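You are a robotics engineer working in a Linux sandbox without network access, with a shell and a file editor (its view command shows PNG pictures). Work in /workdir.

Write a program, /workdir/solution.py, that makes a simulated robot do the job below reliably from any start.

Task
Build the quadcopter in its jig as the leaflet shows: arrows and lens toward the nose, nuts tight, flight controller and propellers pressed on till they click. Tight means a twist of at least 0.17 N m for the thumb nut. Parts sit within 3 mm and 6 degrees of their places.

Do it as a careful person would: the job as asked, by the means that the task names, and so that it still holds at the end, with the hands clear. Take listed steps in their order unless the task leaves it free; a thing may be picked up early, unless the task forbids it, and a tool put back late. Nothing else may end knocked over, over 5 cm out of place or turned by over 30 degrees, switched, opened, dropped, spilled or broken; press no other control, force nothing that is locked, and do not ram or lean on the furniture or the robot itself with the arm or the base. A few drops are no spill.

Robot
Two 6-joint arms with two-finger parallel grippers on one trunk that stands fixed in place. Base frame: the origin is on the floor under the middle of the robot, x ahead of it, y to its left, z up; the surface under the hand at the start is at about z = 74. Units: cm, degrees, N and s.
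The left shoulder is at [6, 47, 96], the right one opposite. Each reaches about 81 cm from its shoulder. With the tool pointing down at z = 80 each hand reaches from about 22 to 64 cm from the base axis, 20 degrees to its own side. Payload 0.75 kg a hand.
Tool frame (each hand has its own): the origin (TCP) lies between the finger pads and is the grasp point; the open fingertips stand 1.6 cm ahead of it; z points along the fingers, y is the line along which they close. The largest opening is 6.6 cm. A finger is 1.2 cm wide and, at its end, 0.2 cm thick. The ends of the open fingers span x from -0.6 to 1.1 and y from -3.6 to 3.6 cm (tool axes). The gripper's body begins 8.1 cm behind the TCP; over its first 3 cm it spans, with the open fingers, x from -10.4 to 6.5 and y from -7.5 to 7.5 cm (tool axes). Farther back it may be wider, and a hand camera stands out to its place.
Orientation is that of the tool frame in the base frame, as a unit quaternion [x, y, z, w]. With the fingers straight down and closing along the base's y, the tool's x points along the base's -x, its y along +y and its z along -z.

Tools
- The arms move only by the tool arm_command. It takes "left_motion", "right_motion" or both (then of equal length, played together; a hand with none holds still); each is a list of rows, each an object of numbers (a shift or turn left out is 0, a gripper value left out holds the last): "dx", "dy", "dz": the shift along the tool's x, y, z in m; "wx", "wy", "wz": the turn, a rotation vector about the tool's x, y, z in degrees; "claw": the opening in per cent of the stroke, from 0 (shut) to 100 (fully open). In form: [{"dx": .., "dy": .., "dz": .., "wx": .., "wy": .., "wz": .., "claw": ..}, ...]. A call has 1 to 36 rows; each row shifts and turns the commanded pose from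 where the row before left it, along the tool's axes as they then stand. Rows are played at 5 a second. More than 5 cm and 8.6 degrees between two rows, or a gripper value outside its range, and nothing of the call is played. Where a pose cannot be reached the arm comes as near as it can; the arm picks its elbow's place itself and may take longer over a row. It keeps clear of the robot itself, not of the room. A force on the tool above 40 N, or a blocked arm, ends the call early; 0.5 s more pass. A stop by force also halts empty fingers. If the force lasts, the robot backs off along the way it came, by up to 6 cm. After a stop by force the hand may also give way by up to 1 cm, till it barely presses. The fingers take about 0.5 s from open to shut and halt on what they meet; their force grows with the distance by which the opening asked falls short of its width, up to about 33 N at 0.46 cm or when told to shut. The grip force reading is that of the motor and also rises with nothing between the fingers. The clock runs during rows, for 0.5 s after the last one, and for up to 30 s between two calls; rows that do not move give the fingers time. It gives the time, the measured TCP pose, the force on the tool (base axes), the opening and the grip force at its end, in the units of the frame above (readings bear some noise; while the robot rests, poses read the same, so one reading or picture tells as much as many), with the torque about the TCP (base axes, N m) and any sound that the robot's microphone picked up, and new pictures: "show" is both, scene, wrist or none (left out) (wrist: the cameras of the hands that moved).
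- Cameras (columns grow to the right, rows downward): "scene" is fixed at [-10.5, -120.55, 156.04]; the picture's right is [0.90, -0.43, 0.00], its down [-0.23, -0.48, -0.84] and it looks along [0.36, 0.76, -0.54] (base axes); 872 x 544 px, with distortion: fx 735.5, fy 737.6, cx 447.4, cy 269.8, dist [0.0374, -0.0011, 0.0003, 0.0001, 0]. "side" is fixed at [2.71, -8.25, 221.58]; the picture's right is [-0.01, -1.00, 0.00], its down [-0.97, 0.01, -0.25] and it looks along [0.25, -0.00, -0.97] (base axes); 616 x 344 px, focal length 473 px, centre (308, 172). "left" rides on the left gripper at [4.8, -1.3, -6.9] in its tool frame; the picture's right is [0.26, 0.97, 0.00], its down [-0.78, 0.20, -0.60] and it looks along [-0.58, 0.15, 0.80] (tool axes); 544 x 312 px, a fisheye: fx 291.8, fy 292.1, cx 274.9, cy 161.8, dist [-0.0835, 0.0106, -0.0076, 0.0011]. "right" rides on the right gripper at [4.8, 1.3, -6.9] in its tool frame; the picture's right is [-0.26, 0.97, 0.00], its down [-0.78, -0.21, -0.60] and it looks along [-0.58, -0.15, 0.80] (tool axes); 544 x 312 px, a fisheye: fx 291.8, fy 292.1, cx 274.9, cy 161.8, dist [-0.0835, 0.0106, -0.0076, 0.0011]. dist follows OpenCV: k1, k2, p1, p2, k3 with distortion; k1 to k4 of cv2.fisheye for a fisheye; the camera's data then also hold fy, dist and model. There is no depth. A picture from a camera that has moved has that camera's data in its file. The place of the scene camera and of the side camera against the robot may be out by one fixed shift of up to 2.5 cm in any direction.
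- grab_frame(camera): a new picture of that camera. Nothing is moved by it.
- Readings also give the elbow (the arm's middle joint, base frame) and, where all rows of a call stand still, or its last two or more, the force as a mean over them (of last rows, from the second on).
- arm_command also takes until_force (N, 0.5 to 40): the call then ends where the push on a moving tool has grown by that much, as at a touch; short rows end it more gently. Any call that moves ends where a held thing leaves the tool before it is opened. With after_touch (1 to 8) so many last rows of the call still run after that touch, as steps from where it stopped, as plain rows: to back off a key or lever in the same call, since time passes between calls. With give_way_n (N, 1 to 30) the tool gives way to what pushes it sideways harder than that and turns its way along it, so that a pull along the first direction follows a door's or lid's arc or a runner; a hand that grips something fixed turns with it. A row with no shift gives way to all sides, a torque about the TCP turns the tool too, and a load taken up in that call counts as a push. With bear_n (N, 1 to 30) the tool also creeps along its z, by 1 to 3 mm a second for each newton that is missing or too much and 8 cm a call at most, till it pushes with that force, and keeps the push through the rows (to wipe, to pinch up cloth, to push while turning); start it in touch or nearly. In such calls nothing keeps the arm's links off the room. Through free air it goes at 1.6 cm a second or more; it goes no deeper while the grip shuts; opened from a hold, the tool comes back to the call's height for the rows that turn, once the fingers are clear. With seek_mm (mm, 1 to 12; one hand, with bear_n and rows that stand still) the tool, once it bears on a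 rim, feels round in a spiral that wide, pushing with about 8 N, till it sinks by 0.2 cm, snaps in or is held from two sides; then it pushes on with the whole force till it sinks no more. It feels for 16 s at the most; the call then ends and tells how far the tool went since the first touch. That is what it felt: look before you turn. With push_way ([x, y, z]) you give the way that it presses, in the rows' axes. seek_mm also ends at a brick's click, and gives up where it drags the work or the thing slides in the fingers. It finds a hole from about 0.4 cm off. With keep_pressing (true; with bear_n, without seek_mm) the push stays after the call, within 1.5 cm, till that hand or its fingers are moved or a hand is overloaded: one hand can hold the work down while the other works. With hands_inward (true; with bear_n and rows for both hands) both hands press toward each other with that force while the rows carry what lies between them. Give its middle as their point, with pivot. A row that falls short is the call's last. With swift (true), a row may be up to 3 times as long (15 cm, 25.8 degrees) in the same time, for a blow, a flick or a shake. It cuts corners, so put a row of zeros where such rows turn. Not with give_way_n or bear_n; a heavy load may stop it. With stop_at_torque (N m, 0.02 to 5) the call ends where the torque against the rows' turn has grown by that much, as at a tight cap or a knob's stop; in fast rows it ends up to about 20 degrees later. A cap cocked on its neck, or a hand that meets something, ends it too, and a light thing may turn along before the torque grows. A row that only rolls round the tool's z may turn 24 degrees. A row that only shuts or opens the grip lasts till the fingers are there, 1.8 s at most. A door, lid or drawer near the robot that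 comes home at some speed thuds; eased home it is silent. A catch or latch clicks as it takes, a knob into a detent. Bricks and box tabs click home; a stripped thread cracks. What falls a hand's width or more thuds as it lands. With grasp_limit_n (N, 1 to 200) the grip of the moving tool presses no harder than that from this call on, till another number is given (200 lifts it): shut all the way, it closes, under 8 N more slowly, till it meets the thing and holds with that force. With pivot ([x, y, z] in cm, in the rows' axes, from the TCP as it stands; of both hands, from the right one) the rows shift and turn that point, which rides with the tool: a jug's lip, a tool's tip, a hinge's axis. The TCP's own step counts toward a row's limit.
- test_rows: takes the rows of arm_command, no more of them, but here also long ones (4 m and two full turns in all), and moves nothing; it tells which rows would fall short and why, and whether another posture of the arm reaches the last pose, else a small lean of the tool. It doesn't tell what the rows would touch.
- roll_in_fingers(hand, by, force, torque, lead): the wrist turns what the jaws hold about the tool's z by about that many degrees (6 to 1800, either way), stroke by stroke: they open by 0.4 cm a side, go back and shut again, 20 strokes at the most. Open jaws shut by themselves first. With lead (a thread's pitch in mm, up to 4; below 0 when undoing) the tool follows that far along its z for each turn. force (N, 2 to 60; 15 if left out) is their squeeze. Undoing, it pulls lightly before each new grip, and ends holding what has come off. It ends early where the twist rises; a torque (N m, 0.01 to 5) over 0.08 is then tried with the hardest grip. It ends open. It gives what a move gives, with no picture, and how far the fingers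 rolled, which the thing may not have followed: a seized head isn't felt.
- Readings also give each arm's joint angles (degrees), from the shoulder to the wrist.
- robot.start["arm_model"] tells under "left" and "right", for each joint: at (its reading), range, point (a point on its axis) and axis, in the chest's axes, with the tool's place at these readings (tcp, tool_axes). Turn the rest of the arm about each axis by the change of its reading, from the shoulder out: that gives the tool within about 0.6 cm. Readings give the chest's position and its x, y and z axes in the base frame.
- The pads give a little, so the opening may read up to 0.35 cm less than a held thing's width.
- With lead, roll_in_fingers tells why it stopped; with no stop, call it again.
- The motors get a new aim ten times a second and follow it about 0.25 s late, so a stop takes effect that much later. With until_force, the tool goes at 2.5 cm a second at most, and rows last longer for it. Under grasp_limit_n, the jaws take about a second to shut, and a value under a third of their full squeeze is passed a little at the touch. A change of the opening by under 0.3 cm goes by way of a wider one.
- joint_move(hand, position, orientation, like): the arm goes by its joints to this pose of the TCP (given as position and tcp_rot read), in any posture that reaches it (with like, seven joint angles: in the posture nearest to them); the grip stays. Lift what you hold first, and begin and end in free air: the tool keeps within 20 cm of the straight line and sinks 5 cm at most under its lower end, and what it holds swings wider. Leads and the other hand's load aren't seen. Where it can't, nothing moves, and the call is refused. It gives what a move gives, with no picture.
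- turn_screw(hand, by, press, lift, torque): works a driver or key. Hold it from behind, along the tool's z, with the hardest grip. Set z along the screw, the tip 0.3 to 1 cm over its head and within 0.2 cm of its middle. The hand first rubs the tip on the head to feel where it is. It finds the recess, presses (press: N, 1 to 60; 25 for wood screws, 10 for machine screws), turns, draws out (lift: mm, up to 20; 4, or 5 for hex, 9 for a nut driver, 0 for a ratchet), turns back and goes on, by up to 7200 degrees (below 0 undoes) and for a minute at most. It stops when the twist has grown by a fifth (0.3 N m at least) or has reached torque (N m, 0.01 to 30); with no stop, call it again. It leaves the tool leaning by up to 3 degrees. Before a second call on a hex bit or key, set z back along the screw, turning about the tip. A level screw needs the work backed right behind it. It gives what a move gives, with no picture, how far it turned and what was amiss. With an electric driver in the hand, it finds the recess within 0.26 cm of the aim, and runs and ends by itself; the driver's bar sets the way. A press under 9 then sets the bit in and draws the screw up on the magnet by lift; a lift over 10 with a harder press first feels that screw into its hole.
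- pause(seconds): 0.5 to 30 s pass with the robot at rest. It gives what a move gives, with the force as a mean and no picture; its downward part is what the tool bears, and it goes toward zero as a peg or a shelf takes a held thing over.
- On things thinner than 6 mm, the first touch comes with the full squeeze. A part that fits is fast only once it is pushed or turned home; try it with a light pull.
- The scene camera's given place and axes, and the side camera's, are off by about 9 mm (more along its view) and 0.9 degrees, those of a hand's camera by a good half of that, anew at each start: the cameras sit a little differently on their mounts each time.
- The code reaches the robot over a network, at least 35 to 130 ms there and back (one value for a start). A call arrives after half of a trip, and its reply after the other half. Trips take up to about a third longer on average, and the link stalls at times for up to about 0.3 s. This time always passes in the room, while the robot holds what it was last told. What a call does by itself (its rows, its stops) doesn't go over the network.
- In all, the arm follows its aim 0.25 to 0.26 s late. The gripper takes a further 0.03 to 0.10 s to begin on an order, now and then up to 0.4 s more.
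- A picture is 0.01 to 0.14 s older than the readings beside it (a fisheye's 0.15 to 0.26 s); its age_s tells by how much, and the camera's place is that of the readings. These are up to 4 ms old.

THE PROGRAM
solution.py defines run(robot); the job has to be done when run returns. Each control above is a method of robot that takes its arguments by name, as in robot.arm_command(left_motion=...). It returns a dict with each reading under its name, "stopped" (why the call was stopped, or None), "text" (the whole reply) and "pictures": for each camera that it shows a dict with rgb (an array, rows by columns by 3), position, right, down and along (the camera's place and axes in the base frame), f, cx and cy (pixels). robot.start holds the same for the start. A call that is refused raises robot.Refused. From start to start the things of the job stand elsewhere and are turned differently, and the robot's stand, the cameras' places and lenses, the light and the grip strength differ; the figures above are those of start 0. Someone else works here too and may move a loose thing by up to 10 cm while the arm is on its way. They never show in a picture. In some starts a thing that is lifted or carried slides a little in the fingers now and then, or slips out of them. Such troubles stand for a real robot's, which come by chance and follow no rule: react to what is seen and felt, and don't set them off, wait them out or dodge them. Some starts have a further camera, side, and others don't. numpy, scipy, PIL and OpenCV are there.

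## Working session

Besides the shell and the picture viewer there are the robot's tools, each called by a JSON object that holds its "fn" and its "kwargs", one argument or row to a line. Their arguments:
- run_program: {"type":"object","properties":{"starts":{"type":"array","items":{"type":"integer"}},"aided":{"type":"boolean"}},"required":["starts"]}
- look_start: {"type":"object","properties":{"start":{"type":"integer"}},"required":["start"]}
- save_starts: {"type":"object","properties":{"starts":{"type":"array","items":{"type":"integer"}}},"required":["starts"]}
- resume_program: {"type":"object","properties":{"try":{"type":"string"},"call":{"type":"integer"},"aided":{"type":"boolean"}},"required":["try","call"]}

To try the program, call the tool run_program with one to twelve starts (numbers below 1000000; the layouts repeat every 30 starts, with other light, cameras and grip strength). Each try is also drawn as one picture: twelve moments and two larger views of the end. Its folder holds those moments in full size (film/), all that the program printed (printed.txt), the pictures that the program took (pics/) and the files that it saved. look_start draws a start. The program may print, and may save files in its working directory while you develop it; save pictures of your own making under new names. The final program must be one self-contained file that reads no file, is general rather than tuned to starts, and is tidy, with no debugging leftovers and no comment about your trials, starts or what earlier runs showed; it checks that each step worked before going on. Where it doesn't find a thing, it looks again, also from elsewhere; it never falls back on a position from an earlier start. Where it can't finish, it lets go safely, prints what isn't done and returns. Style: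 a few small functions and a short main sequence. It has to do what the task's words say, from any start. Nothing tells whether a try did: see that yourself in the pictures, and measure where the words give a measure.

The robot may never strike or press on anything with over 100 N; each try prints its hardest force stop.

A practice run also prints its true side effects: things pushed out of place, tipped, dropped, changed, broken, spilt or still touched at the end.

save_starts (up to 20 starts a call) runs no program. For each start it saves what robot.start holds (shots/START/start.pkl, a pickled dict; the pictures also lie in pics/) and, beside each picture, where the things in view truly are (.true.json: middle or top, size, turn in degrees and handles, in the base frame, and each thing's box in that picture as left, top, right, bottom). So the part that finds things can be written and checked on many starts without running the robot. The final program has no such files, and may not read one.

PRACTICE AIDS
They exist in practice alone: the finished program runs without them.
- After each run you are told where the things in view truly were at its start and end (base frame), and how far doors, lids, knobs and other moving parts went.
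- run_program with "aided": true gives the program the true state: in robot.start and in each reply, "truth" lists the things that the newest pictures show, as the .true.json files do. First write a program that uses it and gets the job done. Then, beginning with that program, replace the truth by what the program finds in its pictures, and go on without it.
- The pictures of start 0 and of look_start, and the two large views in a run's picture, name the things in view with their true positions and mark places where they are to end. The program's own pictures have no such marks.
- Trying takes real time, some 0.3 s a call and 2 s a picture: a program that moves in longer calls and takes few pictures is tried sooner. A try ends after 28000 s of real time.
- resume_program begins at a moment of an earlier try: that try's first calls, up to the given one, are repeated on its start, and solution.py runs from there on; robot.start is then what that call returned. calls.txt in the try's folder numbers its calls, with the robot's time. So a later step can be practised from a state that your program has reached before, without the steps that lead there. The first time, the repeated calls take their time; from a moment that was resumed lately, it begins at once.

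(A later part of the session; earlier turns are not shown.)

```bash
cd /workdir && cat src/c_vision.py src/d_map.py
```

```text
# ---------------------------------------------------------------- fitting models to pictures

class View:
    """A hand camera's picture; T is the best knowledge of the camera's pose."""

    def __init__(self, picture, gain=1.0):
        self.gain = white_balance(picture['rgb'], gain)
        self.rgb = picture['rgb'] * np.float32(self.gain)
        self.mask = np.zeros(self.rgb.shape[:2], np.uint8)
        self.focal = np.array([picture['f'], picture['fy']])
        self.centre = np.array([picture['cx'], picture['cy']])
        self.dist = np.r_[picture['dist'][::-1], 1.0]
        axes = np.array([picture['right'], picture['down'], picture['along']]).T
        self.T = pose(picture['position'], Rotation.from_matrix(axes).as_matrix())

    def project(self, points):
        """Pixels of points given in the camera's frame."""
        off_axis = np.hypot(points[..., 0], points[..., 1]) + 1e-9
        angle = np.minimum(np.arctan2(off_axis, points[..., 2]), 1.35)
        scale = angle * np.polyval(self.dist, angle ** 2) / off_axis
        return points[..., :2] * scale[..., None] * self.focal + self.centre

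    def pixels(self, points):
        return self.project(move(inv(self.T), points))

    def rays(self, pixels):
        """Unit rays through pixels, in the camera's frame."""
        plane = (np.asarray(pixels, float) - self.centre) / self.focal
        angles = np.linspace(0, 1.3, 400)
        angle = np.interp(norm(plane, axis=-1), angles * np.polyval(self.dist, angles ** 2), angles)[..., None]
        return np.concatenate([unit(plane) * np.sin(angle), np.cos(angle)], -1)

    def on_level(self, pixels, z):
        rays = self.rays(pixels) @ self.T[:3, :3].T
        return self.T[:3, 3] + rays * (z - self.T[2, 3]) / np.minimum(rays[..., 2:], -1e-3)

    def inside(self, pixels, margin=4):
        height, width = self.rgb.shape[:2]
        u, v = pixels[..., 0], pixels[..., 1]
        in_lens = norm((pixels - self.centre) / self.focal, axis=-1) < 0.93
        return in_lens & (u > margin) & (u < width - 1 - margin) & (v > margin) & (v < height - 1 - margin)

    def hide(self, model, T, margin=2):
        """Masks what a model, given in the camera's frame, covers."""
        mask = np.zeros_like(self.mask)
        for solid in model.solids:
            corners = move(T, solid.points[solid.faces])
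            rings = np.concatenate([np.linspace(corners[:, k - 1], corners[:, k], 6, axis=1) for k in range(3)], 1)
            for ring in np.rint(self.project(rings)).astype(np.int32, order='C'):
                cv2.fillPoly(mask, [ring], 1)
        self.mask = cv2.dilate(mask, cv2.getStructuringElement(cv2.MORPH_ELLIPSE, (2 * margin + 1,) * 2))

    def sees(self, pixels):
        u, v = (np.clip(np.rint(pixels[..., k]), 0, self.mask.shape[1 - k] - 1).astype(int) for k in (0, 1))
        return self.inside(pixels) & (self.mask[v, u] == 0)

    def colours(self, pixels):
        pixels = pixels.astype(np.float32)
        return cv2.remap(self.rgb, pixels[..., 0], pixels[..., 1], cv2.INTER_LINEAR,
                         borderMode=cv2.BORDER_REPLICATE)


def white_balance(rgb, default):
    """The gains that give the green table its standard colour."""
    pixels = rgb[::3, ::3].reshape(-1, 3).astype(float)
    red, green, blue = (pixels * default).T
    table = pixels[(green > 1.12 * red) & (green > 0.98 * blue) & (green > 70) & (pixels.max(1) < 250)]
    if len(table) < 500:
        return default
    low, high = np.percentile(table[:, 1], (40, 90))
    return COLOURS['table'][:3] / np.median(table[(table[:, 1] >= low) & (table[:, 1] <= high)], axis=0)


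def cast(eye, rays, bodies):
    """What rays from the eye meet first: distance, body, solid and the colour to expect."""
    with np.errstate(divide='ignore'):
        depth = np.where(rays[:, 2] < 0, (TABLE - eye[2]) / rays[:, 2], 1e6) + 3.0
    owner = np.full((len(rays), 2), -1)
    colour = np.tile(np.array(COLOURS['table'], np.float32), (len(rays), 1))
    for b, (model, T) in enumerate(bodies):
        origin, ways = move(inv(T), eye), rays @ T[:3, :3]
        offsets = model.centres - origin
        along = ways @ offsets.T
        near = (offsets ** 2).sum(1) - np.maximum(along, 0) ** 2 < model.radii ** 2
        for s in np.flatnonzero(near.any(0)):
            solid, ids = model.solids[s], np.flatnonzero(near[:, s])
            slope = ways[ids] @ solid.planes[:, :3].T + 1e-12
            t = -(solid.planes[:, :3] @ origin + solid.planes[:, 3]) / slope
            entries = np.where(slope < 0, t, -1e9)
            entry = entries.max(1)
            hit = (entry < np.where(slope > 0, t, 1e9).min(1)) & (entry > 0) & (entry < depth[ids])
            upward = solid.planes[entries[hit].argmax(1), :3] @ T[2, :3]
            ids = ids[hit]
            depth[ids], owner[ids] = entry[hit], (b, s)
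            colour[ids] = solid.colour
            colour[ids, :3] *= 0.65 + 0.35 * np.maximum(upward, 0)[:, None]
    return depth, owner, colour


class Outline:
    """Points on the visible edges of some bodies, with the colours expected on both sides."""

    def __init__(self, view, bodies, others=(), spacing=3.0):
        eye = view.T[:3, 3]
        found = [self.sample(view, model, T, b, spacing) for b, (model, T) in enumerate(bodies)]
        points, tangents, owner, edge, share = (np.concatenate(a) for a in zip(*found))
        distance = norm(points - eye, axis=1)
        aside = unit(np.cross(tangents, points - eye)) * (1.8 * distance / view.focal[0])[:, None]
        rays = unit(np.concatenate([points + aside, points - aside]) - eye)
        depth, met, colour = (a.reshape(2, len(points), *a.shape[1:]) for a in cast(eye, rays, [*bodies, *others]))
        own = (met == owner).all(2)
        keep = own.any(0) & (own | (depth > distance * 0.985 - 0.05)).all(0)
        keep &= norm(tone(colour[0, :, :3]) - tone(colour[1, :, :3]), axis=1) > 0.09
        pixels = view.pixels(points)
        along = unit(view.pixels(points + 0.01 * tangents) - pixels)
        normals = along[:, ::-1] * (1, -1)
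        normals *= np.sign(((view.pixels(points + aside) - pixels) * normals).sum(1))[:, None]
        self.view, self.points, self.pixels, self.normals = view, points[keep], pixels[keep], normals[keep]
        self.sides, self.owner, self.edge, self.share = colour[:, keep], owner[keep], edge[keep], share[keep]
        self.crease = own.all(0)[keep]

    @staticmethod
    def sample(view, model, T, body, spacing):
        eye = move(inv(T), view.T[:3, 3])
        facing = np.einsum('efk,ek->ef', model.normals, eye - model.ends[:, 0]) > 0
        edges = np.flatnonzero((facing[:, 0] != facing[:, 1]) | (facing.all(1) & model.sharp))
        ends = move(T, model.ends[edges])
        rays = unit(ends - view.T[:3, 3])
        lengths = np.r_[0, np.cumsum(norm(rays[:, 0] - rays[:, 1], axis=1) * view.focal[0])]
        where = np.interp(np.arange(spacing / 2, lengths[-1], spacing), lengths, np.arange(len(lengths)))
        index, share = where.astype(int), where % 1
        way = ends[index, 1] - ends[index, 0]
        points = ends[index, 0] + share[:, None] * way
        keep = view.sees(view.pixels(points))
        edges = edges[index[keep]]
        owner = np.c_[np.full(len(edges), body), model.owner[edges]]
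        return points[keep], unit(way[keep]), owner, edges, share[keep]

    def profiles(self, reach):
        """How well the picture shows the expected edge at each half pixel across it, and its slope."""
        offsets = np.arange(-reach - 2.5, reach + 2.6, 0.5)
        line = self.pixels[:, None] + offsets[:, None] * self.normals[:, None]
        along = self.normals[:, None, ::-1] * (1, -1)
        seen = sum(self.view.colours(line + k * along) for k in (-1, 0, 1)) / 3
        slope = norm(seen[:, 7:-3] - seen[:, 3:-7], axis=2)
        sharp = np.minimum(1.3 * slope / (norm(seen[:, 10:] - seen[:, :-10], axis=2) + 6), 1)
        shade = tone(seen)
        first, second = shade[:, 9:-1], shade[:, 1:-9]
        expected = [under_light(colour[:, None], side) for colour, side in zip(self.sides, (seen[:, 9:-1], seen[:, 1:-9]))]
        step = np.where(self.crease[:, None, None], np.float32([0.2, 0, 0]) * np.sign(
            self.sides[0, :, :1] - self.sides[1, :, :1])[:, None], expected[0] - expected[1])
        change = np.maximum(((first - second) * unit(step)).sum(2), 0)
        agree = change / (norm(first - second, axis=2) + 0.01)
        strength = np.tanh(change / (0.3 * norm(step, axis=2) + 0.05))
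        like = np.exp(-(((first - expected[0]) ** 2).sum(2) + ((second - expected[1]) ** 2).sum(2)) / 0.2)
        score = sharp * agree ** 2 * strength * (0.2 + 0.8 * like) * self.view.sees(line[:, 5:-5])
        return offsets[5:-5], score, slope

    def matches(self, reach):
        """For each point the offset to its edge in the picture, and how good that edge is."""
        offsets, score, slope = self.profiles(reach)
        peak = (slope[:, 1:-1] >= slope[:, :-2]) & (slope[:, 1:-1] > slope[:, 2:])
        rank = score[:, 1:-1] * peak * np.exp(-0.7 * (offsets[1:-1] / reach) ** 2)
        n, best = np.arange(len(rank)), rank.argmax(1) + 1
        before, at, after = slope[n, best - 1], slope[n, best], slope[n, best + 1]
        shift = np.clip(0.25 * (before - after) / np.minimum(before - 2 * at + after, -1e-6), -0.25, 0.25)
        return offsets[best] + shift, score[n, best] * peak[n, best - 1]

    def jacobian(self, frame):
        """Pixels across each edge for each cm and degree that the bodies move in this frame."""
        local = move(inv(frame), self.points)
        steps = np.eye(6) * 0.01
        moved = np.array([self.view.pixels(move(frame @ from_vector(step), local)) for step in steps])
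        return np.einsum('jnk,nk->nj', moved - self.pixels, self.normals) / 0.01


def tone(rgb):
    """Colours as brightness and two tints; brightness counts little, as it changes with the light."""
    return np.log(rgb + 25) @ np.array([[0.17, 0.707, -0.408], [0.17, -0.707, -0.408], [0.17, 0, 0.816]], np.float32)


def under_light(colour, seen):
    """The tone nearest to a seen colour that a colour (with its shine) may take in shade or glare."""
    colour, shine = colour[..., :3], colour[..., 3]
    glare = np.clip(seen.min(-1) - 1.05 * colour.min(-1), 0, 500 * shine)
    expected = tone(np.minimum(colour + glare[..., None], 255))
    expected[..., 0] += np.clip(tone(seen)[..., 0] - expected[..., 0], -0.16 - shine / 2, 0.04 + shine / 3)
    return expected


class Fit:
    """Fits bodies that move together with a frame; spread is the doubt about that frame's pose."""

    def __init__(self, view, bodies, frame, spread, others=(), reach=10, spacing=3.0):
        self.view, self.others, self.spacing = view, others, spacing
        self.bodies = [(model, inv(frame) @ T) for model, T in bodies]
        self.start = self.T = frame
        spread = np.asarray(spread, float)
        self.prior = np.diag(spread ** -2.0) if spread.ndim == 1 else inv(spread)
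        self.information, self.score, self.count = np.zeros((6, 6)), 0.0, 0
        if reach > 4:
            self.search(reach)
        for reach in (4, 2.5, 2):
            self.refine(reach)

    def outline(self):
        return Outline(self.view, [(model, self.T @ T) for model, T in self.bodies], self.others, self.spacing)

    def search(self, reach):
        """Tries many poses at once and narrows down on the best."""
        outline = self.outline()
        if len(outline.points) < 8:
            return
        pick = slice(None, None, len(outline.points) // 300 + 1)
        score, J = outline.profiles(reach)[1][pick].astype(np.float32), outline.jacobian(self.T)[pick]
        doubt = inv(self.prior + J.T @ J / len(J) / reach ** 2)
        random, best, n = np.random.default_rng(0), np.zeros((1, 6)), np.arange(len(J))
        for scale, blur in ((1.0, 4.0), (0.4, 3.0), (0.2, 2.0), (0.1, 1.0)):
            smooth = cv2.GaussianBlur(score, (0, 1), blur) * blur ** 0.5
            smooth[:, [0, -1]] = 0
            tries = best[random.integers(len(best), size=1500)]
            tries = np.r_[best, tries + scale * random.multivariate_normal(np.zeros(6), doubt, 1500)]
            index = np.clip(np.rint(2 * (tries @ J.T + reach)), 0, 4 * reach).astype(int)
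            merit = smooth[n, index].mean(1) - 0.004 * np.einsum('ti,ij,tj->t', tries, self.prior, tries)
            best = tries[np.argsort(-merit)[:12]]
        self.T = self.T @ from_vector(best[0])

    def refine(self, reach):
        outline = self.outline()
        self.count = len(outline.points)
        if self.count < 8:
            self.score = 0.0
            return
        (offset, quality), J = outline.matches(reach), outline.jacobian(self.T)
        drift, step = to_vector(inv(self.start) @ self.T), np.zeros(6)
        for width in np.array([0.6, 0.45, 0.3, 0.3, 0.3]) * reach:
            weight = quality / (1 + ((offset - J @ step) / width) ** 2) ** 2
            self.information = (J.T * weight) @ J * EDGE_WEIGHT
            step = np.linalg.solve(self.information + self.prior,
                                   (J.T * weight) @ offset * EDGE_WEIGHT - self.prior @ drift)
        self.T = self.T @ from_vector(step)
        self.agreement = (quality > 0.2) * np.exp(-0.5 * (offset - J @ step) ** 2)
        self.score, self.last = float(self.agreement.mean()), outline

    @property
    def doubt(self):
        return inv(self.information + self.prior)


# ---------------------------------------------------------------- finding things on the table

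CLASSES = dict(table=('table',), dark=('carbon', 'black', 'navy'), board=('board',), white=('white',),
               grey=('silver', 'disc', 'steel'), red=('red',), orange=('orange', 'anodised'), brass=('brass', 'yellow'),
               blue=('blue', 'seat'), pcb=('pcb',))
CLASS_OF = {paint: i for i, paints in enumerate(CLASSES.values()) for paint in paints}
BARE = CLASS_OF['table']
CELL, CORNER, CELLS = 0.2, np.array([14.0, -76.0]), (390, 750)
LAYERS = np.array([0.3, 1.1, 2.0, 3.0])


def cells_of(points):
    index = np.rint((points[..., :2] - CORNER) / CELL).astype(int)
    return np.clip(index[..., 0], 0, CELLS[0] - 1), np.clip(index[..., 1], 0, CELLS[1] - 1)


@lru_cache
def cell_centres():
    return np.moveaxis(np.indices(CELLS), 0, -1) * CELL + CORNER


@lru_cache
def class_table():
    """How well each colour, in 64 steps a channel, fits each class in shade, light or glare."""
    seen = tone(np.moveaxis(np.indices((64, 64, 64)), 0, -1).astype(np.float32) * 4 + 2)
    misfit = np.full((64, 64, 64, len(CLASSES)), np.inf, np.float32)
    for paint, c in CLASS_OF.items():
        *colour, shine = COLOURS[paint]
        for light, glare in [*zip((0.45, 0.6, 0.72, 0.85, 1, 1.12), [0] * 6), *zip([1] * 4, (100, 200, 350, 500))]:
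            expected = tone(np.minimum(light * np.float32(colour) + glare * shine, 255).astype(np.float32))
            rare = 0.012 * (1 - light) ** 2 + 2e-5 * glare * (shine > 0)
            misfit[..., c] = np.minimum(misfit[..., c], ((seen - expected) ** 2 * (0.5, 1, 1)).sum(-1) + rare)
    return np.exp((misfit.min(-1, keepdims=True) - misfit) / 0.004)


def classes_of(rgb):
    return class_table()[tuple(np.moveaxis(np.minimum(rgb, 255).astype(int) // 4, -1, 0))]


def from_above(model, T, grid):
    """Height and solid of a model's top over the points of a grid; the solid is -1 beside it."""
    height, which = np.full(len(grid), -np.inf), np.full(len(grid), -1)
    for s, solid in enumerate(model.solids):
        corners = move(T, solid.points)[:, :2]
        ids = np.flatnonzero(((grid >= corners.min(0)) & (grid <= corners.max(0))).all(1))
        planes = solid.planes @ inv(T)
        rise = np.where(abs(planes[:, 2]) < 1e-6, 1e-6, planes[:, 2])
        z = -(grid[ids] @ planes[:, :2].T + planes[:, 3]) / rise
        top = np.where(rise > 0, z, np.inf).min(1)
        hit = (top >= np.where(rise < 0, z, -np.inf).max(1)) & (top > height[ids])
        height[ids[hit]], which[ids[hit]] = top[hit], s
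    return height, which


def plan_of(model, T):
    """The height of a model's top above the table, and its solid, in each cell."""
    height, which = from_above(model, T, cell_centres().reshape(-1, 2))
    return np.maximum(height - TABLE, 0).reshape(CELLS), which.reshape(CELLS)


def pattern(model, rest):
    """What a resting model looks like from above: for each colour class its points and layers."""
    corners = move(rest, model.ends.reshape(-1, 3))[:, :2]
    step = max(0.2, np.sqrt(np.ptp(corners, axis=0).prod()) / 30)
    axes = [np.arange(low - 2 - 2 * step, high + 2 + 2 * step, step) for low, high in zip(corners.min(0), corners.max(0))]
    grid = np.stack(np.meshgrid(*axes, indexing='ij'), -1)
    height, which = (a.reshape(grid.shape[:2]) for a in from_above(model, rest, grid.reshape(-1, 2)))
    classes = np.array([CLASS_OF[solid.paint] for solid in model.solids] + [-1])[which]
    layer = abs(np.maximum(height, 0)[..., None] - LAYERS).argmin(-1)
    low = (which >= 0) & (height < 3.5)
    away = cv2.distanceTransform((~low).astype(np.uint8), cv2.DIST_L2, 3) * step
    areas = {int(c): (classes == c) & low for c in np.unique(classes[low])}
    areas = {c: area for c, area in areas.items() if area.sum() * step ** 2 > 0.7}
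    areas[BARE] = (which < 0) & (away > 0.6) & (away < 0.9 + step)
    return {c: (grid[area][::area.sum() // 70 + 1], layer[area][::area.sum() // 70 + 1]) for c, area in areas.items()}


def sight(view, points):
    """The pixels of some points, and how much this picture tells about each."""
    distance, pixels = norm(points - view.T[:3, 3], axis=-1), view.pixels(points)
    steep = (view.T[2, 3] - points[..., 2]) / distance
    return pixels, steep ** 4 * (30 / np.maximum(distance, 20)) ** 2 * (view.sees(pixels) & (steep > 0.4))


class Mosaic:
    """The share of pictures that show each colour class at each cell and at a few heights."""

    def __init__(self, views):
        self.shares = np.zeros((len(LAYERS), *CELLS, len(CLASSES)), np.float32)
        self.ground, total = np.zeros(CELLS), np.zeros((len(LAYERS), *CELLS, 1), np.float32)
        for view in views:
            classes = classes_of(view.rgb)
            for k, z in enumerate(LAYERS):
                pixels, weight = sight(view, np.dstack([cell_centres(), np.full(CELLS, TABLE + z)]).astype(np.float32))
                i, j = np.nonzero(weight)
                u, v = np.rint(pixels[i, j]).astype(int).T
                self.shares[k, i, j] += classes[v, u] * weight[i, j, None]
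                total[k, i, j, 0] += weight[i, j]
        self.shares /= total + 1e-6

    def explain(self, model, T):
        """Counts what a known thing shows of itself as bare ground."""
        height, which = plan_of(model, T)
        own = classes_of(np.array([solid.colour[:3] for solid in model.solids]))[which[which >= 0]]
        shares = self.shares[:, which >= 0]
        bare = np.maximum(shares[..., BARE], 0.8 * (shares * own).max(-1))
        self.shares[:, which >= 0] = shares * (1 - 0.7 * own ** 0.5)
        self.shares[:, which >= 0, BARE] = bare
        self.ground = np.maximum(self.ground, height)

    def bare(self):
        """The cells where there is nothing but the table and known things."""
        cells = (self.shares[0, ..., BARE] > 0.5) | (self.ground > 0)
        return cv2.morphologyEx(cells.astype(np.uint8), cv2.MORPH_CLOSE, np.ones((13, 13))) > 0

    def search(self, model, rest, yaws, allowed, count, step=1):
        """The best places for a model, as (score, pose)."""
        def match(places, turn, stride):
            shares = [self.shares[layer[::stride], *cells_of(places[:, None] + (points[::stride] - anchor) @ turn.T), c]
                      for c, (points, layer) in areas.items()]
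            return np.exp(np.mean([np.log(0.85 * share + 0.15).mean(1) + 0.3 * np.log(share.mean(1) + 0.02) for share in shares], axis=0))

        areas = pattern(model, rest)
        key = min((c for c in areas if c != BARE), key=lambda c: (self.shares[1, ..., c] * allowed).sum())
        anchor = areas[key][0][norm(areas[key][0] - areas[key][0].mean(0), axis=1).argmin()]
        near = self.shares[..., key].max(0) * allowed > 0.25
        near[np.arange(CELLS[0]) % step > 0] = near[:, np.arange(CELLS[1]) % step > 0] = False
        found, best, cells = [], [], cell_centres()[near]
        for yaw in yaws:
            turn = rot('z', yaw)[:2, :2]
            places = cells[np.argsort(-match(cells, turn, 7))[:4000 // len(yaws) + 100]]
            found += [(score, place, yaw) for score, place in zip(match(places, turn, 1), places) if score > 0.2]
        apart = max(1.6, 0.3 * (model.high - model.low).max())
        found.sort(key=lambda item: -item[0])
        while found and len(best) < count:
            score, place, yaw = found[0]
            best.append((float(score), flat(*place - rot('z', yaw)[:2, :2] @ anchor, TABLE, yaw) @ rest))
            found = [item for item in found if abs(item[1] - place).max() > apart or abs(wrapped(item[2] - yaw)) > 120]
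        return best
```

```bash
cd /workdir && cat src/e_arm.py src/f_space.py
```

```text
# ---------------------------------------------------------------- the arms

SHOULDERS = {'left': np.array([6.0, 47, 96]), 'right': np.array([6.0, -47, 96])}
READING_SIGNS = {'left': np.array([-1, 1, 1, -1, 1, -1]), 'right': np.ones(6)}
LIMITS = np.array([[-110, -60, 30, -130, 10, -170], [110, 69, 160, 130, 120, 170]])
# An arm's errors: the joints' offsets, their give under weight and the camera's mount.
ERROR_DOUBT = np.r_[[4.0] * 6, 0, [0.3] * 4, 0, [0.5] * 6] + 1e-3
SAG = np.array([0, -1.42, -1.1, -1.0, -1.0, 0])
FRICTION, LOADED_FRICTION = np.array([0.27, 0.1, 0.15, 0.1, 0.12, 0.22]), np.array([0, 0.78, 0.45, 0, 0, 0])
OPEN = 6.6


def chain(side, q):
    """The tool's pose, and a point and the axis of each joint."""
    turret = rot('z', q[0])
    upper = turret @ rot('y', q[1])
    fore = upper @ rot('y', q[2] - 90)
    rolled = fore @ rot('x', q[3])
    hand = rolled @ rot('y', q[4])
    shoulder = SHOULDERS[side]
    elbow = shoulder + upper @ (6, 0, 30)
    wrist = elbow + 30 * fore[:, 0]
    return (pose(wrist + 20 * hand[:, 0], hand @ rot('x', q[5]) @ rot('y', 90)),
            np.array([shoulder, shoulder, elbow, wrist, wrist, wrist]),
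            np.array([turret[:, 2], turret[:, 1], turret[:, 1], fore[:, 0], rolled[:, 1], hand[:, 0]]))


def forward(side, q):
    return chain(side, q)[0]


def backward(side, T):
    """The joint angles for one pose of the tool or for many; nan beyond reach."""
    x, y, z = wrist = np.moveaxis(T[..., :3, 3] - 20 * T[..., :3, 2] - SHOULDERS[side], -1, 0)
    reach, upper, crank = norm(wrist, axis=0), np.hypot(6, 30), np.degrees(np.arctan2(6, 30))
    reach = np.where((reach > 5) & (reach < upper + 30), reach, np.nan)
    turn = np.degrees(np.arctan2(y, x))
    lean = np.degrees(np.arctan2(np.hypot(x, y), z) - np.arccos((upper ** 2 + reach ** 2 - 900) / (2 * upper * reach))) - crank
    bend = np.degrees(np.arccos((reach ** 2 - upper ** 2 - 900) / (60 * upper))) + crank
    M = np.moveaxis(rot('y', 90 - lean - bend) @ rot('z', -turn) @ T[..., :3, :3] @ rot('y', -90), (-2, -1), (0, 1))
    hand = np.degrees([np.arctan2(M[1, 0], -M[2, 0]), np.arccos(np.clip(M[0, 0], -1, 1)), np.arctan2(M[0, 1], M[0, 2])])
    return np.stack([turn, lean, bend, *hand], -1)


def jacobian(side, q, point):
    """How a point of the tool shifts and turns with each degree of each joint, in base axes."""
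    _, origins, axes = chain(side, q)
    return np.r_[np.radians(np.cross(axes, point - origins).T), axes.T]


def levers(side, q):
    """The lever that the hand's weight has on each joint; about 1 for the outstretched arm."""
    return -jacobian(side, q, move(forward(side, q), (0, 0, -10)))[2]


def true_joints(side, raw, errors):
    return raw + errors[:6] + errors[6:12] * levers(side, raw)


class Hand:
    """One arm. raw is what its motors read, aim what they were told and q where the joints truly are."""

    def __init__(self, robot, side):
        self.robot, self.side = robot, side
        self.errors, self.sightings, self.heading, self.gain = np.zeros(18), [], np.zeros(6), 1.0
        self.parked, self.load, self.held, self.width = False, None, None, 0
        self.read(robot.start)
        self.aim = self.raw
        self.mount = inv(forward(side, self.raw)) @ View(robot.start['pictures'][side]).T

    def read(self, reply):
        side = self.side
        raw = np.delete(reply[f'{side}_joint angles'], 2) * READING_SIGNS[side]
        told, T = pose(reply[f'{side}_position'], Rotation.from_quat(reply[f'{side}_tcp_rot']).as_matrix()), forward(side, raw)
        miss = np.r_[told[:3, 3] - T[:3, 3], to_vector(told @ inv(T))[3:]]
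        weight = np.array([8, 8, 8, 1, 1, 1])
        J = jacobian(side, raw, T[:3, 3]) * weight[:, None]
        self.raw = raw + np.linalg.solve(J.T @ J + np.eye(6), J.T @ (miss * weight))
        self.opening, self.reply = reply[f'{side}_width'], reply
        return reply

    @property
    def q(self):
        return true_joints(self.side, self.raw, self.errors)

    @property
    def T(self):
        return self.pose(self.q)

    @property
    def camera(self):
        """The camera's pose in the tool's frame."""
        return self.mount @ from_vector(self.errors[12:])

    def pose(self, q):
        return forward(self.side, q)

    def camera_at(self, raw):
        return self.pose(true_joints(self.side, raw, self.errors)) @ self.camera

    def to_raw(self, q):
        return q - self.errors[:6] - self.errors[6:12] * levers(self.side, q - self.errors[:6])

    def margins(self, T):
        """How far each joint is from its limits with the tool at these poses."""
        q = backward(self.side, T)
        low, high = LIMITS[0] + np.maximum(self.errors[:6], 0), LIMITS[1] + np.minimum(self.errors[:6], 0)
        return np.nan_to_num(np.minimum(q - low, high - q), nan=-1)

    def reach(self, T):
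        return backward(self.side, T) if self.margins(T).min() > 0 else None

    def strain(self, T):
        """How awkward these poses of the tool are; inf beyond reach."""
        margins = self.margins(T)
        return np.where(margins.min(-1) > 0, 4 * (np.maximum(1 - margins / (10, 5, 12, 10, 20, 8), 0) ** 2).sum(-1), np.inf)

    def lead(self, q, heading):
        """How far the aim must lie ahead of joints that move this way, against weight and friction."""
        lever = levers(self.side, q)
        return SAG * lever + heading * (FRICTION + LOADED_FRICTION * abs(lever))

    def play(self, aims, opening=None, rest=0, **options):
        """Leads the motors through some aims, in rows as long as the robot allows."""
        poses, start = [forward(self.side, self.aim)], self.aim
        for aim in aims:
            length = to_vector(inv(poses[-1]) @ forward(self.side, aim))
            count = int(max(norm(length[:3]) / 4.5, norm(length[3:]) / 8, abs(aim - start).max() / 8)) + 1
            while True:
                part = [forward(self.side, q) for q in np.linspace(start, aim, count + 1)]
                steps = np.array([to_vector(inv(a) @ b) for a, b in itertools.pairwise(part)])
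                if norm(steps[:, :3], axis=1).max() < 4.9 and norm(steps[:, 3:], axis=1).max() < 8.5:
                    break
                count += 1
            poses, start = poses + part[1:], aim
        poses += poses[-1:] * max(rest, len(poses) == 1)
        steps = [to_vector(inv(a) @ b) / (100, 100, 100, 1, 1, 1) for a, b in itertools.pairwise(poses)]
        rows = [dict(zip(('dx', 'dy', 'dz', 'wx', 'wy', 'wz'), step.round(7).tolist())) for step in steps]
        if opening is not None:
            rows[0]['claw'] = float(np.clip(100 * opening / OPEN, 0, 100))
        self.aim = start
        for first in range(0, len(rows), 36):
            self.read(self.robot.arm_command(**{f'{self.side}_motion': rows[first:first + 36]}, **options))
            if self.reply['stopped']:
                self.aim = self.raw + self.lead(self.q, 0)
                break
        return self.reply

    def follow(self, path, **options):
        """Moves the true joints along a path."""
        aims, last = [], self.q
        for q in path:
            self.heading = np.where(abs(q - last) > 0.02, np.sign(q - last), self.heading)
            aims.append(self.to_raw(q) + self.lead(q, self.heading))
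            last = q
        return self.play(aims, **options)

    def line(self, goal, step=1.0, **options):
        """Moves the tool straight to a pose, by about one step a row."""
        start = self.T
        way = to_vector(inv(start) @ goal)
        count = int(max(norm(way[:3]), norm(way[3:]) / 4) / step) + 1
        path = backward(self.side, np.array([blend(start, goal, (k + 1) / count) for k in range(count)]))
        return self.follow(path[np.isfinite(path).all(1)], **options)

    def fingers(self, opening, **options):
        return self.play([], opening=opening, rest=2, **options)

    def jump(self, aim):
        """Gives the motors an aim outright, which is more exact than rows that add up to it."""
        T, self.aim = forward(self.side, aim), aim
        self.read(self.robot.joint_move(hand=self.side, position=T[:3, 3].tolist(),
                                        orientation=Rotation.from_matrix(T[:3, :3]).as_quat().tolist(),
                                        like=np.insert(aim * READING_SIGNS[self.side], 2, 0).tolist()))

    def step(self, goal, steady=False):
        """A short exact move of the tool; when steady, the arm doesn't swing sideways."""
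        q = backward(self.side, goal)
        if not np.isfinite(q).all():
            raise Mishap('a pose is out of reach')
        self.heading = np.sign(q - self.q) * (abs(q - self.q) > 0.03)
        self.heading[0] *= not steady
        self.jump(self.to_raw(q) + self.lead(q, self.heading))

    def relax(self):
        """Takes back whatever push the arm has, without moving it."""
        self.jump(self.raw + self.lead(self.q, 0))

    def look(self):
        self.play([], rest=1, show='wrist')
        view = View(self.reply['pictures'][self.side], self.gain)
        view.T, view.hand, view.raw, self.gain = self.camera_at(self.raw), self, self.raw, view.gain
        view.hide(fingers_model(round(self.opening, 1)), inv(self.camera), 3 if self.errors.any() else 14)
        return view


# ---------------------------------------------------------------- keeping clear

@lru_cache(maxsize=64)
def surface(model, spacing):
    """Points spread over a model's faces."""
    points = []
    for solid in model.solids:
        for corners in solid.points[solid.faces]:
            n = int(norm(corners - np.roll(corners, 1, 0), axis=1).max() / spacing * 2) + 1
            points.append(np.array([(i, j, n - i - j) for i in range(n + 1) for j in range(n + 1 - i)]) @ corners / n)
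    points = np.concatenate(points)
    return points[np.unique(np.rint(points / spacing), axis=0, return_index=True)[1]]


GRIPPER = Model(box(-2.6, 3.1, -7.5, 7.5, -10.5, -7.8, 'black'), box(-10.5, -2, -3.1, 3.1, -14, -9.5, 'black'),
                box(-3.5, 3.5, -3.5, 3.5, -23, -10.5, 'black'),
                Solid([(x, y, z) for x, z in ((3, -7.6), (5.2, -6.2), (6.7, -7.5), (5.5, -9.5)) for y in (-2.6, 2.6)], 'black'))
BODY = surface(GRIPPER, 1.1)
FINGERS = np.r_[surface(Model(*fingers_model(0.02).solids[::2]), 0.35), surface(Model(*fingers_model(0.02).solids[1::2]), 0.7)]


def gripper_points(opening):
    return np.r_[FINGERS + np.sign(FINGERS[:, 1:2]) * (0, opening / 2, 0), BODY]


def clearance(points, bodies, enough=3.0, floor=TABLE):
    """The least distance of some points from the table and from some bodies."""
    least = min(enough, points[:, 2].min() - floor)
    for model, T in bodies:
        local = move(inv(T), points)
        local = local[((local > model.low - least) & (local < model.high + least)).all(1)] if least > 0 else local[:0]
        for solid, centre, radius in zip(model.solids, model.centres, model.radii) if len(local) else ():
            near = local[norm(local - centre, axis=1) < radius + least]
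            if len(near):
                least = min(least, (near @ solid.planes[:, :3].T + solid.planes[:, 3]).max(1).min())
    return least


def raised(hand, q, height):
    """The posture with the tool higher up and drawn in as far as that needs."""
    T = lifted(forward(hand.side, q), height)
    inward = unit((SHOULDERS[hand.side] - T[:3, 3]) * (1, 1, 0))
    postures = (backward(hand.side, pose(inward * way) @ T) for way in (0, height / 3, height))
    return next((p for p in postures if p[2] > min(q[2], 30) - 1 and p[4] > 5), q - (0, height, 0, 0, 0, 0))


def route(hand, goal, bodies, points):
    """Postures that lead to the goal with as much room as its two ends leave."""
    def room(q):
        return clearance(move(hand.pose(q), points), bodies)

    def worst(path):
        steps = [np.linspace(a, b, int(abs(b - a).max() / 2.5) + 3)[1:-1] for a, b in itertools.pairwise(path)]
        return min(room(q) - min(3.0, *(near + 0.2 * norm(q - end) for end, near in ends)) for q in np.concatenate(steps))

    ends, tried = [(q, room(q)) for q in (hand.q, goal)], []
    for up, down in ((0, 0), (4, 0), (0, 4), (4, 4), (8, 8), (14, 14), (22, 22)):
        path = [hand.q] + [raised(hand, q, height) for q, height in ((hand.q, up), (goal, down)) if height] + [goal]
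        tried.append((worst(path), path[1:]))
        if tried[-1][0] > -0.3:
            break
    return max(tried, key=lambda item: item[0])[1]


def viewpoints(hand, point, distances, leans=(0, 20, 40), swings=(0,), rolls=range(-180, 180, 30)):
    """Postures in which the camera sees a point past the fingers, with their distance and lean."""
    sight = inv(pose(hand.camera[:3, 3], rot('y', -22)))
    bearing = np.degrees(np.arctan2(*(np.asarray(point) - SHOULDERS[hand.side])[1::-1]))
    for distance, lean, swing, roll in itertools.product(distances, leans, swings, rolls):
        R = rot('z', bearing + swing) @ rot('y', 180 - lean) @ rot('z', roll)
        q = hand.reach(pose(point - distance * R[:, 2], R) @ sight)
        if q is not None:
            yield q, distance, lean
```

```bash
cd /workdir && cat src/g_survey.py src/h_parts.py src/i_grips.py
```

```text
# ---------------------------------------------------------------- learning the arms' errors and the table

UNEXPLORED = (Model(box(20, 95, -75, 75, 0, 7, 'table'),
                    Solid([(x, y, z) for x, z in ((60, 0), (70, 30), (95, 30), (95, 0)) for y in (-45, 45)], 'white')),
              flat(0, 0, TABLE))
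SURVEY = [(33, -5), (33, 22), (33, 46), (50, 56), (50, 34), (50, 10), (67, -3), (67, 22), (67, 45)]


class Kind:
    """How things of one kind lie about: their rests, the point they stand on and the doubt in their pose."""

    def __init__(self, yaws, doubt=(0.3, 0.3, 0.15, 1, 1, 6), rests=(np.eye(4),), foot=(0, 0, 0), step=1):
        self.yaws, self.doubt, self.rests, self.foot, self.step = yaws, np.diag(np.square(doubt)), rests, foot, step


ANY_YAW, SQUARE = range(0, 360, 8), range(-16, 17, 2)
KINDS = dict(
    jig=Kind(SQUARE), leaflet=Kind(SQUARE, (0.5, 0.5, 0.1, 0.3, 2, 2), step=3), rack=Kind(SQUARE, step=2), rail=Kind(SQUARE, step=2),
    arm=Kind(range(0, 360, 4), (0.3, 0.3, 0.6, 6, 4, 3), [pose((0, 0, 0.6), rot('y', -4.5))], (MOTOR, 0, 0)),
    propeller=Kind(range(0, 180, 4), (0.3, 0.3, 0.15, 3, 4, 3), step=2),
    board=Kind(ANY_YAW), controller=Kind(ANY_YAW), camera=Kind(ANY_YAW, (0.3, 0.3, 0.15, 1, 1, 12)), plate=Kind(range(0, 90, 6)),
    spacer=Kind([0], (0.3, 0.3, 0.15, 1, 1, 0.01)), nut=Kind([0], (0.3, 0.3, 0.15, 1, 1, 0.01)))


class Thing:
    def __init__(self, name, T):
        self.name, self.model, self.T = name, MODELS[name], T
        self.kind = name.split()[-1]
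        self.doubt, self.fixed, self.mounted = KINDS[self.kind].doubt, name in ('jig', 'leaflet', 'rack', 'rail'), name == 'jig'

    @property
    def body(self):
        return self.model, self.T


class Bench:
    """The two hands and all that is known to be on the table."""

    def __init__(self, robot):
        self.hands = [Hand(robot, side) for side in ('left', 'right')]
        self.jig, self.things, self.filled, self.bare = None, [], [], None

    def bodies(self, *without):
        return [thing.body for thing in self.things if thing not in without] or [UNEXPLORED]

    def go(self, hand, goal, opening=None):
        """Takes a hand to a posture, with the other one out of the way."""
        other = self.hands[hand is self.hands[0]]
        if not other.parked:
            self.park(other)
        self.travel(hand, goal, opening)

    def travel(self, hand, goal, opening=None):
        points = gripper_points(OPEN if opening is not None else hand.opening)
        if hand.load:
            points = np.r_[points, move(hand.held, surface(hand.load.model, 0.7))]
        hand.follow(route(hand, goal, self.bodies(hand.load), points), opening=opening)
        hand.jump(hand.aim)
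        hand.parked = False

    def park(self, hand):
        self.travel(hand, np.array([35 if hand.side == 'left' else -35, -15, 110, 0, 70, 0.0]))
        hand.parked = True

    def clear_viewpoints(self, hand, point, *args, **options):
        points, bodies = gripper_points(OPEN), self.bodies()
        return [item for item in viewpoints(hand, point, *args, **options)
                if clearance(move(hand.pose(item[0]), points), bodies) > 2]

    def look_at(self, hand, point, distance):
        """A picture of a point from about this distance, as steep and as soon as can be had."""
        options = self.clear_viewpoints(hand, point, distance * np.array([1, 1.2, 1.5]), leans=(10, 25, 40, 50))
        if options:
            self.go(hand, min(options, key=lambda o: abs(o[0] - hand.q).max() / 6 + o[1] + o[2] / 2)[0], OPEN)
            return hand.look()


def calibrate(bench):
    """Finds the errors of both arms, and the jig's place, that explain all sightings of the jig."""
    def residuals(x):
        jig, found = inv(flat(x[0], x[1], TABLE, x[2])), []
        for hand, errors in zip(bench.hands, x[3:].reshape(2, -1) * ERROR_DOUBT):
            hand.errors = errors
            found += [weight @ to_vector(jig @ hand.camera_at(raw) @ seen) for raw, seen, weight in hand.sightings]
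        return np.concatenate([x[3:], *found])

    start = np.r_[bench.jig.T[:2, 3], yaw_of(bench.jig.T), *(hand.errors / ERROR_DOUBT for hand in bench.hands)]
    x = least_squares(residuals, start, loss='soft_l1', f_scale=3, max_nfev=25, ftol=1e-4).x
    bench.jig.T = flat(x[0], x[1], TABLE, x[2])
    residuals(x)


def sight_jig(bench, hand, view):
    """Looks for the jig in a picture and, if it is there, notes how it lies to the camera."""
    def guesses():
        if bench.jig:
            yield bench.jig.T
        for _, T in Mosaic([view]).search(MODELS['jig'], np.eye(4), range(-12, 13, 4), np.ones(CELLS), 2, step=3):
            yield T

    for T in guesses():
        for reach, spread in ((36, 2.5), (14, 1.0), (6, 0.5)):
            fit = Fit(view, [(MODELS['jig'], T)], T, spread * np.array([1, 1, 1, 2, 2, 2]), reach=reach)
            T = fit.T
        if fit.score > 0.45 and fit.count > 150:
            bench.jig = bench.jig or Thing('jig', T)
            doubt = 4 * fit.doubt + np.diag(np.array([0.03, 0.03, 0.03, 0.06, 0.06, 0.06]) ** 2)
            hand.sightings.append((view.raw, inv(view.T) @ T, np.linalg.cholesky(inv(doubt)).T))
            return True
    return False


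def learn_arm(bench, hand):
    """Views the jig from many postures to learn where the hand truly is; gives the pictures."""
    views, way = [], np.sign(SHOULDERS[hand.side][1])
    for y in (0, -10, 10):
        middle = bench.jig.T[:3, 3] if bench.jig else np.array([48, 4 * way, TABLE])
        views.append(bench.look_at(hand, middle + (0, way * y, 0), 34))
        if sight_jig(bench, hand, views[-1]):
            break
    else:
        raise Unfinished('the jig was not found')
    calibrate(bench)
    options = bench.clear_viewpoints(hand, bench.jig.T[:3, 3], (22, 30, 42), (10, 30, 50), (-35, 0, 35), range(-150, 151, 60))
    postures, chosen = np.array([q for q, _, _ in options]), [hand.q]
    for _ in range(9):
        apart = norm((postures[:, None] - chosen) / (20, 15, 25, 30, 30, 130), axis=2).min(1)
        chosen.append(postures[apart.argmax()])
    for q in sorted(chosen[1:], key=lambda q: q[5] * np.sign(-hand.q[5] or 1)):
        bench.go(hand, q, OPEN)
        views.append(hand.look())
        if sight_jig(bench, hand, views[-1]):
            calibrate(bench)
    if len(hand.sightings) < 5:
        raise Unfinished('the jig was not seen well enough')
    return views


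# ---------------------------------------------------------------- finding the parts

FIXTURES = ['leaflet', 'rack', 'rail']
PARTS = (['orange arm', 'silver arm', 'orange propeller', 'white propeller'] * 2 + ['spacer', 'nut'] * 4
         + ['power board', 'flight controller', 'camera', 'top plate'])
VIEW_DOUBT = np.diag(np.array([0.15, 0.15, 0.1, 0.2, 0.2, 0.3]) ** 2)


def observe(thing, view, others, reach=10, least=0.35):
    """Corrects a thing's pose from a picture that shows it; gives the fit."""
    fit = Fit(view, [thing.body], thing.T, thing.doubt + VIEW_DOUBT, others, reach, spacing=2.0)
    if fit.score > least and fit.count > 20:
        thing.T, thing.doubt = fit.T, 3 * fit.doubt
    return fit


def confirm(thing, views, others):
    """Fits a thing to the pictures that show it best and tells how well they bear it out."""
    corners = move(thing.T, surface(thing.model, thing.model.radii.max() / 3))
    corners = corners[corners[:, 2] < TABLE + 8]

    def worth(view):
        way = view.T[:3, 3] - corners.mean(0)
        return view.sees(view.pixels(corners)).mean() ** 2 * unit(way)[2] / norm(way)

    best = [view for view in sorted(views, key=worth)[-4:] if worth(view) > 0.003][::-1]
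    scores = sorted(observe(thing, view, others).score for view in best)
    return np.mean(scores[-2:]) if scores else 0.0


def candidates(mosaic, name, allowed, count):
    """Places where the mosaic may show a thing of this name, as (score, thing)."""
    kind = KINDS[name.split()[-1]]
    for rest in kind.rests:
        for score, T in mosaic.search(MODELS[name], rest, kind.yaws, allowed, count, kind.step):
            yield score, Thing(name, lifted(T, min(mosaic.ground[cells_of(move(T, kind.foot))], 1.3)))


def identify(bench, mosaic, views, names, allowed):
    """Finds the things named in some pictures, and adds them to the bench."""
    taken, missing, found = mosaic.ground > 1.5, list(names), []
    ranked = [(score * confirm(thing, views, bench.bodies()) ** 2, thing) for name in dict.fromkeys(names)
              for score, thing in candidates(mosaic, name, allowed & ~taken, 2 * names.count(name) + 1)]
    for merit, thing in sorted(ranked, key=lambda item: -item[0]):
        area = plan_of(*thing.body)[1] >= 0
        thing.merit = merit,  #D
        if merit > 0.12 and thing.name in missing and taken[area].mean() < 0.3:
            taken |= area
            missing.remove(thing.name)
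            found.append(thing)
        else:  #D
            bench.rejected.append(thing)  #D
    for thing in found:
        mosaic.explain(*thing.body)
    bench.things += found
    return missing


# ---------------------------------------------------------------- choosing a grip

class Hold:
    """Where the fingers may take a part: between which heights, how wide it is there, and from which sides.

    Only a fine hold will do for mounting it.
    """

    def __init__(self, tip, top, width, azimuths, x=0.0, slides=(0,), leans=(0,), cost=0.0, fine=True):
        self.tip, self.top, self.width, self.x, self.cost, self.fine = tip, top, width, x, cost, fine
        self.ways = list(itertools.product(azimuths, TILTS, leans, slides))

    def tool(self, azimuth, tilt, lean, slide):
        """The tool's pose in the part's frame."""
        R = rot('x', lean) @ rot('y', 180 - tilt)
        lowest = min((R @ (x, y, FINGERTIP))[2] for x in (-0.08, 0.88) for y in (-self.width / 2, self.width / 2))
        pad = R @ (PAD_MIDDLE, 0, FINGERTIP - (self.top - self.tip) / 2)
        return flat(self.x, 0, 0, azimuth) @ pose((slide - pad[0], -pad[1], self.tip - lowest), R)


FINGERTIP, PAD_MIDDLE = 1.65, 0.28
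ALL_ROUND, ACROSS, LEANS = range(0, 360, 15), (0, 180), (9, -9, 16, -16, 23, -23)
TILTS = (0, 7, -7, 13, -13, 19, -19, 24, -24, 29, -29, 34, -34, 39, -39, 43, 46)
ON_TABLE = dict(arm=pose((0, 0, 0.3), rot('y', -6.75)))
HOLDS = dict(
    arm=[Hold(0.0, 0.42, 1.4, ACROSS, x=0.3), Hold(0.0, 0.42, 1.4, ACROSS, x=-1.1, cost=2),
         Hold(0.7, 2.27, 2.74, ALL_ROUND, x=MOTOR, fine=False)],
    board=[Hold(0.33, 1.1, 3.7, ACROSS, slides=(0, 0.9, -0.9)), Hold(0.33, 1.1, 3.7, (90, 270), cost=2)],
    controller=[Hold(0.25, 1.2, 3.6, (0, 90, 180, 270), slides=(0, 0.8, -0.8))],
    camera=[Hold(1.45, 2.8, 2.4, ACROSS), Hold(1.2, 2.8, 2.4, ACROSS, leans=LEANS, cost=3, fine=False)],
    spacer=[Hold(1.4, 2.6, 1.28, ALL_ROUND)],
    plate=[Hold(0.33, 1.15, 2.48, ALL_ROUND)],
    nut=[Hold(0.25, 1.25, 2.16, ALL_ROUND)],
    propeller=[Hold(0.25, 1.33, 1.58, ACROSS), Hold(0.88, 1.33, 1.58, ACROSS, cost=4, fine=False),
               Hold(0.25, 1.33, 1.58, ACROSS, leans=LEANS, cost=3, fine=False)])


class Grip:
    """A hand's hold on a part; tool is the tool's pose in the part's frame."""

    def __init__(self, hand, hold, azimuth, tilt, lean, slide):
        self.hand, self.width, self.fine = hand, hold.width, hold.fine
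        self.tool, self.cost = hold.tool(azimuth, tilt, lean, slide), hold.cost + abs(tilt) / 6 + abs(lean) / 3 + abs(slide)


def grips_of(bench, kind):
    return [Grip(hand, hold, *how) for hand in bench.hands for hold in HOLDS[kind] for how in hold.ways]


def finger_room(tool, width, bodies):
    """The room beside a part of this width for each finger; 0 where the hand doesn't fit."""
    if clearance(move(tool, BODY), bodies, 1.0) < 0.9:
        return 0.0
    for gap in (1.0, 0.7, 0.45, 0.25):
        points = [move(lifted(tool, 0.15 + up), gripper_points(width + 2 * way)[:len(FINGERS)] + (shift, 0, 0))
                  for up, way, shift in ((0, gap, gap / 3), (0, gap, -gap / 3), (0, 0, 0), (1, gap, 0))]
        if clearance(np.concatenate(points), bodies, 0.3) > 0.02:
            return gap
    return 0.0


class Holding:
    """What each grip costs with a part at each of some poses, given as (cost, pose), and lifted off them."""

    def __init__(self, grips, places, lift, bodies, usable=True):
        self.grips, self.poses, self.bodies = grips, np.array([T for _, T in places]), bodies
        self.costs, self.checked, self.rooms = np.full((len(places), len(grips)), np.inf), set(), {}
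        for hand in {grip.hand for grip in grips}:
            own = np.flatnonzero(np.array([grip.hand is hand for grip in grips]) & usable)
            for batch in np.array_split(own, len(own) * len(places) // 30000 + 1) if len(own) else ():
                tools = self.poses[:, None] @ np.array([grips[k].tool for k in batch])
                self.costs[:, batch] = np.maximum(hand.strain(tools), hand.strain(lifted(tools, lift)))
        self.costs += np.array([cost for cost, _ in places])[:, None] + [grip.cost / 2 for grip in grips]

    @property
    def least(self):
        return self.costs.min(0)

    def final(self, k, place=None):
        """Whether a grip's cost allows for the room around the part yet; from now on it does."""
        place = self.costs[:, k].argmin() if place is None else place
        if (place, k) in self.checked:
            return True
        tool, width = self.poses[place] @ self.grips[k].tool, self.grips[k].width
        key = width, (tool + 1e-6).round(2).tobytes()
        if key not in self.rooms:
            self.rooms[key] = finger_room(tool, width, self.bodies)
        self.costs[place, k] += 3 * (1 - self.rooms[key]) ** 2 if self.rooms[key] else np.inf
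        self.checked.add((place, k))
        return False


def plan_direct(sources, targets):
    """The cheapest way from one of the sources to one of the targets: cost, both their numbers, grip and goal."""
    while True:
        starts, ends = (np.array([holding.least for holding in holdings]) for holdings in (sources, targets))
        totals = starts.min(0) + ends.min(0)
        k = totals.argmin()
        i, j = starts[:, k].argmin(), ends[:, k].argmin()
        if totals[k] == np.inf or (sources[i].final(k) and targets[j].final(k)):
            return totals[k], i, j, sources[i].grips[k], targets[j].poses[targets[j].costs[:, k].argmin()]


def plan_relay(source, target, spots):
    """The cheapest spot to set a part down on for a new grip: cost, the first grip and that spot."""
    legs = []
    for end in (source, target):
        usable = np.flatnonzero(end.least < np.inf)
        if not len(usable) or not spots:
            return np.inf, None, None
        legs.append((end, usable, Holding([end.grips[k] for k in usable], spots, 4, source.bodies)))
    while True:
        costs = [middle.costs + end.least[usable] for end, usable, middle in legs]
        totals = costs[0].min(1) + costs[1].min(1)
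        spot = totals.argmin()
        chosen = [cost[spot].argmin() for cost in costs]
        if totals[spot] == np.inf or all(end.final(usable[k]) and middle.final(k, spot) for (end, usable, middle), k in zip(legs, chosen)):
            return totals[spot], legs[0][2].grips[chosen[0]], spots[spot][1]


def free_spots(bench, thing):
    """Poses on the bare table or the jig's board with room for a part, as (cost, pose)."""
    ground = np.max([plan_of(*body)[0] for body in bench.bodies(thing)], axis=0)
    inside = cv2.erode(bench.bare.astype(np.uint8), np.ones((9, 9))) > 0
    rest, spots = ON_TABLE.get(thing.kind, np.eye(4)), []
    outline = move(rest, surface(thing.model, 0.6))
    for level in (0, BOARD):
        room = cv2.distanceTransform((inside & (abs(ground - level) < 0.02)).astype(np.uint8), cv2.DIST_L2, 3) * CELL
        places = cell_centres()[::10, ::10][room[::10, ::10] > 1.2]
        places = places[norm(places - bench.jig.T[:2, 3], axis=1) < 38]
        for yaw in range(0, 360, 15) if len(KINDS[thing.kind].yaws) > 1 else [0]:
            least = room[cells_of(places[:, None] + (outline @ rot('z', yaw).T)[:, :2])].min(1)
            spots += [(0.3 * max(3 - near, 0) ** 2 + level + norm(place - bench.jig.T[:2, 3]) / 40,
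                       flat(*place, TABLE + level, yaw) @ rest) for place, near in zip(places, least) if near > 0.7]
    return spots


# ---------------------------------------------------------------- the places of the parts

class Seat:
    """A part's place in the jig; entry is how far above it the part meets what guides it."""

    def __init__(self, name, x, y, z, yaw, entry, turns=(0,)):
        self.name, self.T, self.entry, self.turns = name, flat(x, y, z, yaw), entry, turns

    def goals(self, jig):
        unlike_leaflet = 9 if 'propeller' in self.name else 0
        return [(unlike_leaflet * (turn % 180 > 0), jig @ self.T @ flat(0, 0, 0, turn)) for turn in self.turns]


def on_posts(name, z):
    return [Seat(name, POST * a, POST * b, z, 0, POST_TOP - z, ALL_ROUND) for a, b in CORNERS]


STEPS = [
    [Seat('silver arm' if a == b else 'orange arm', POST * a, POST * b, DECK, np.degrees(np.arctan2(b, a)), POST_TOP - DECK)
     for a, b in CORNERS],
    [Seat('power board', 0, 0, DECK + 0.42, 0, POST_TOP - DECK - 0.42)],
    [Seat('flight controller', 0, 0, DECK + 1.52, 0, 0.45)],
    [Seat('camera', -5.215, 0, DECK, 0, 1.05)],
    on_posts('spacer', DECK + 0.62),
    [Seat('top plate', 0, 0, DECK + 3.22, 0, POST_TOP - DECK - 3.22, (0, 90, 180, 270))],
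    on_posts('nut', DECK + 3.42),
    [Seat('white propeller' if a == b else 'orange propeller', 9 * a, 9 * b, DECK + 2.27, -45 * a * b, 1.13, ALL_ROUND)
     for a, b in CORNERS]]
SEATS = [seat for step in STEPS for seat in step]
```

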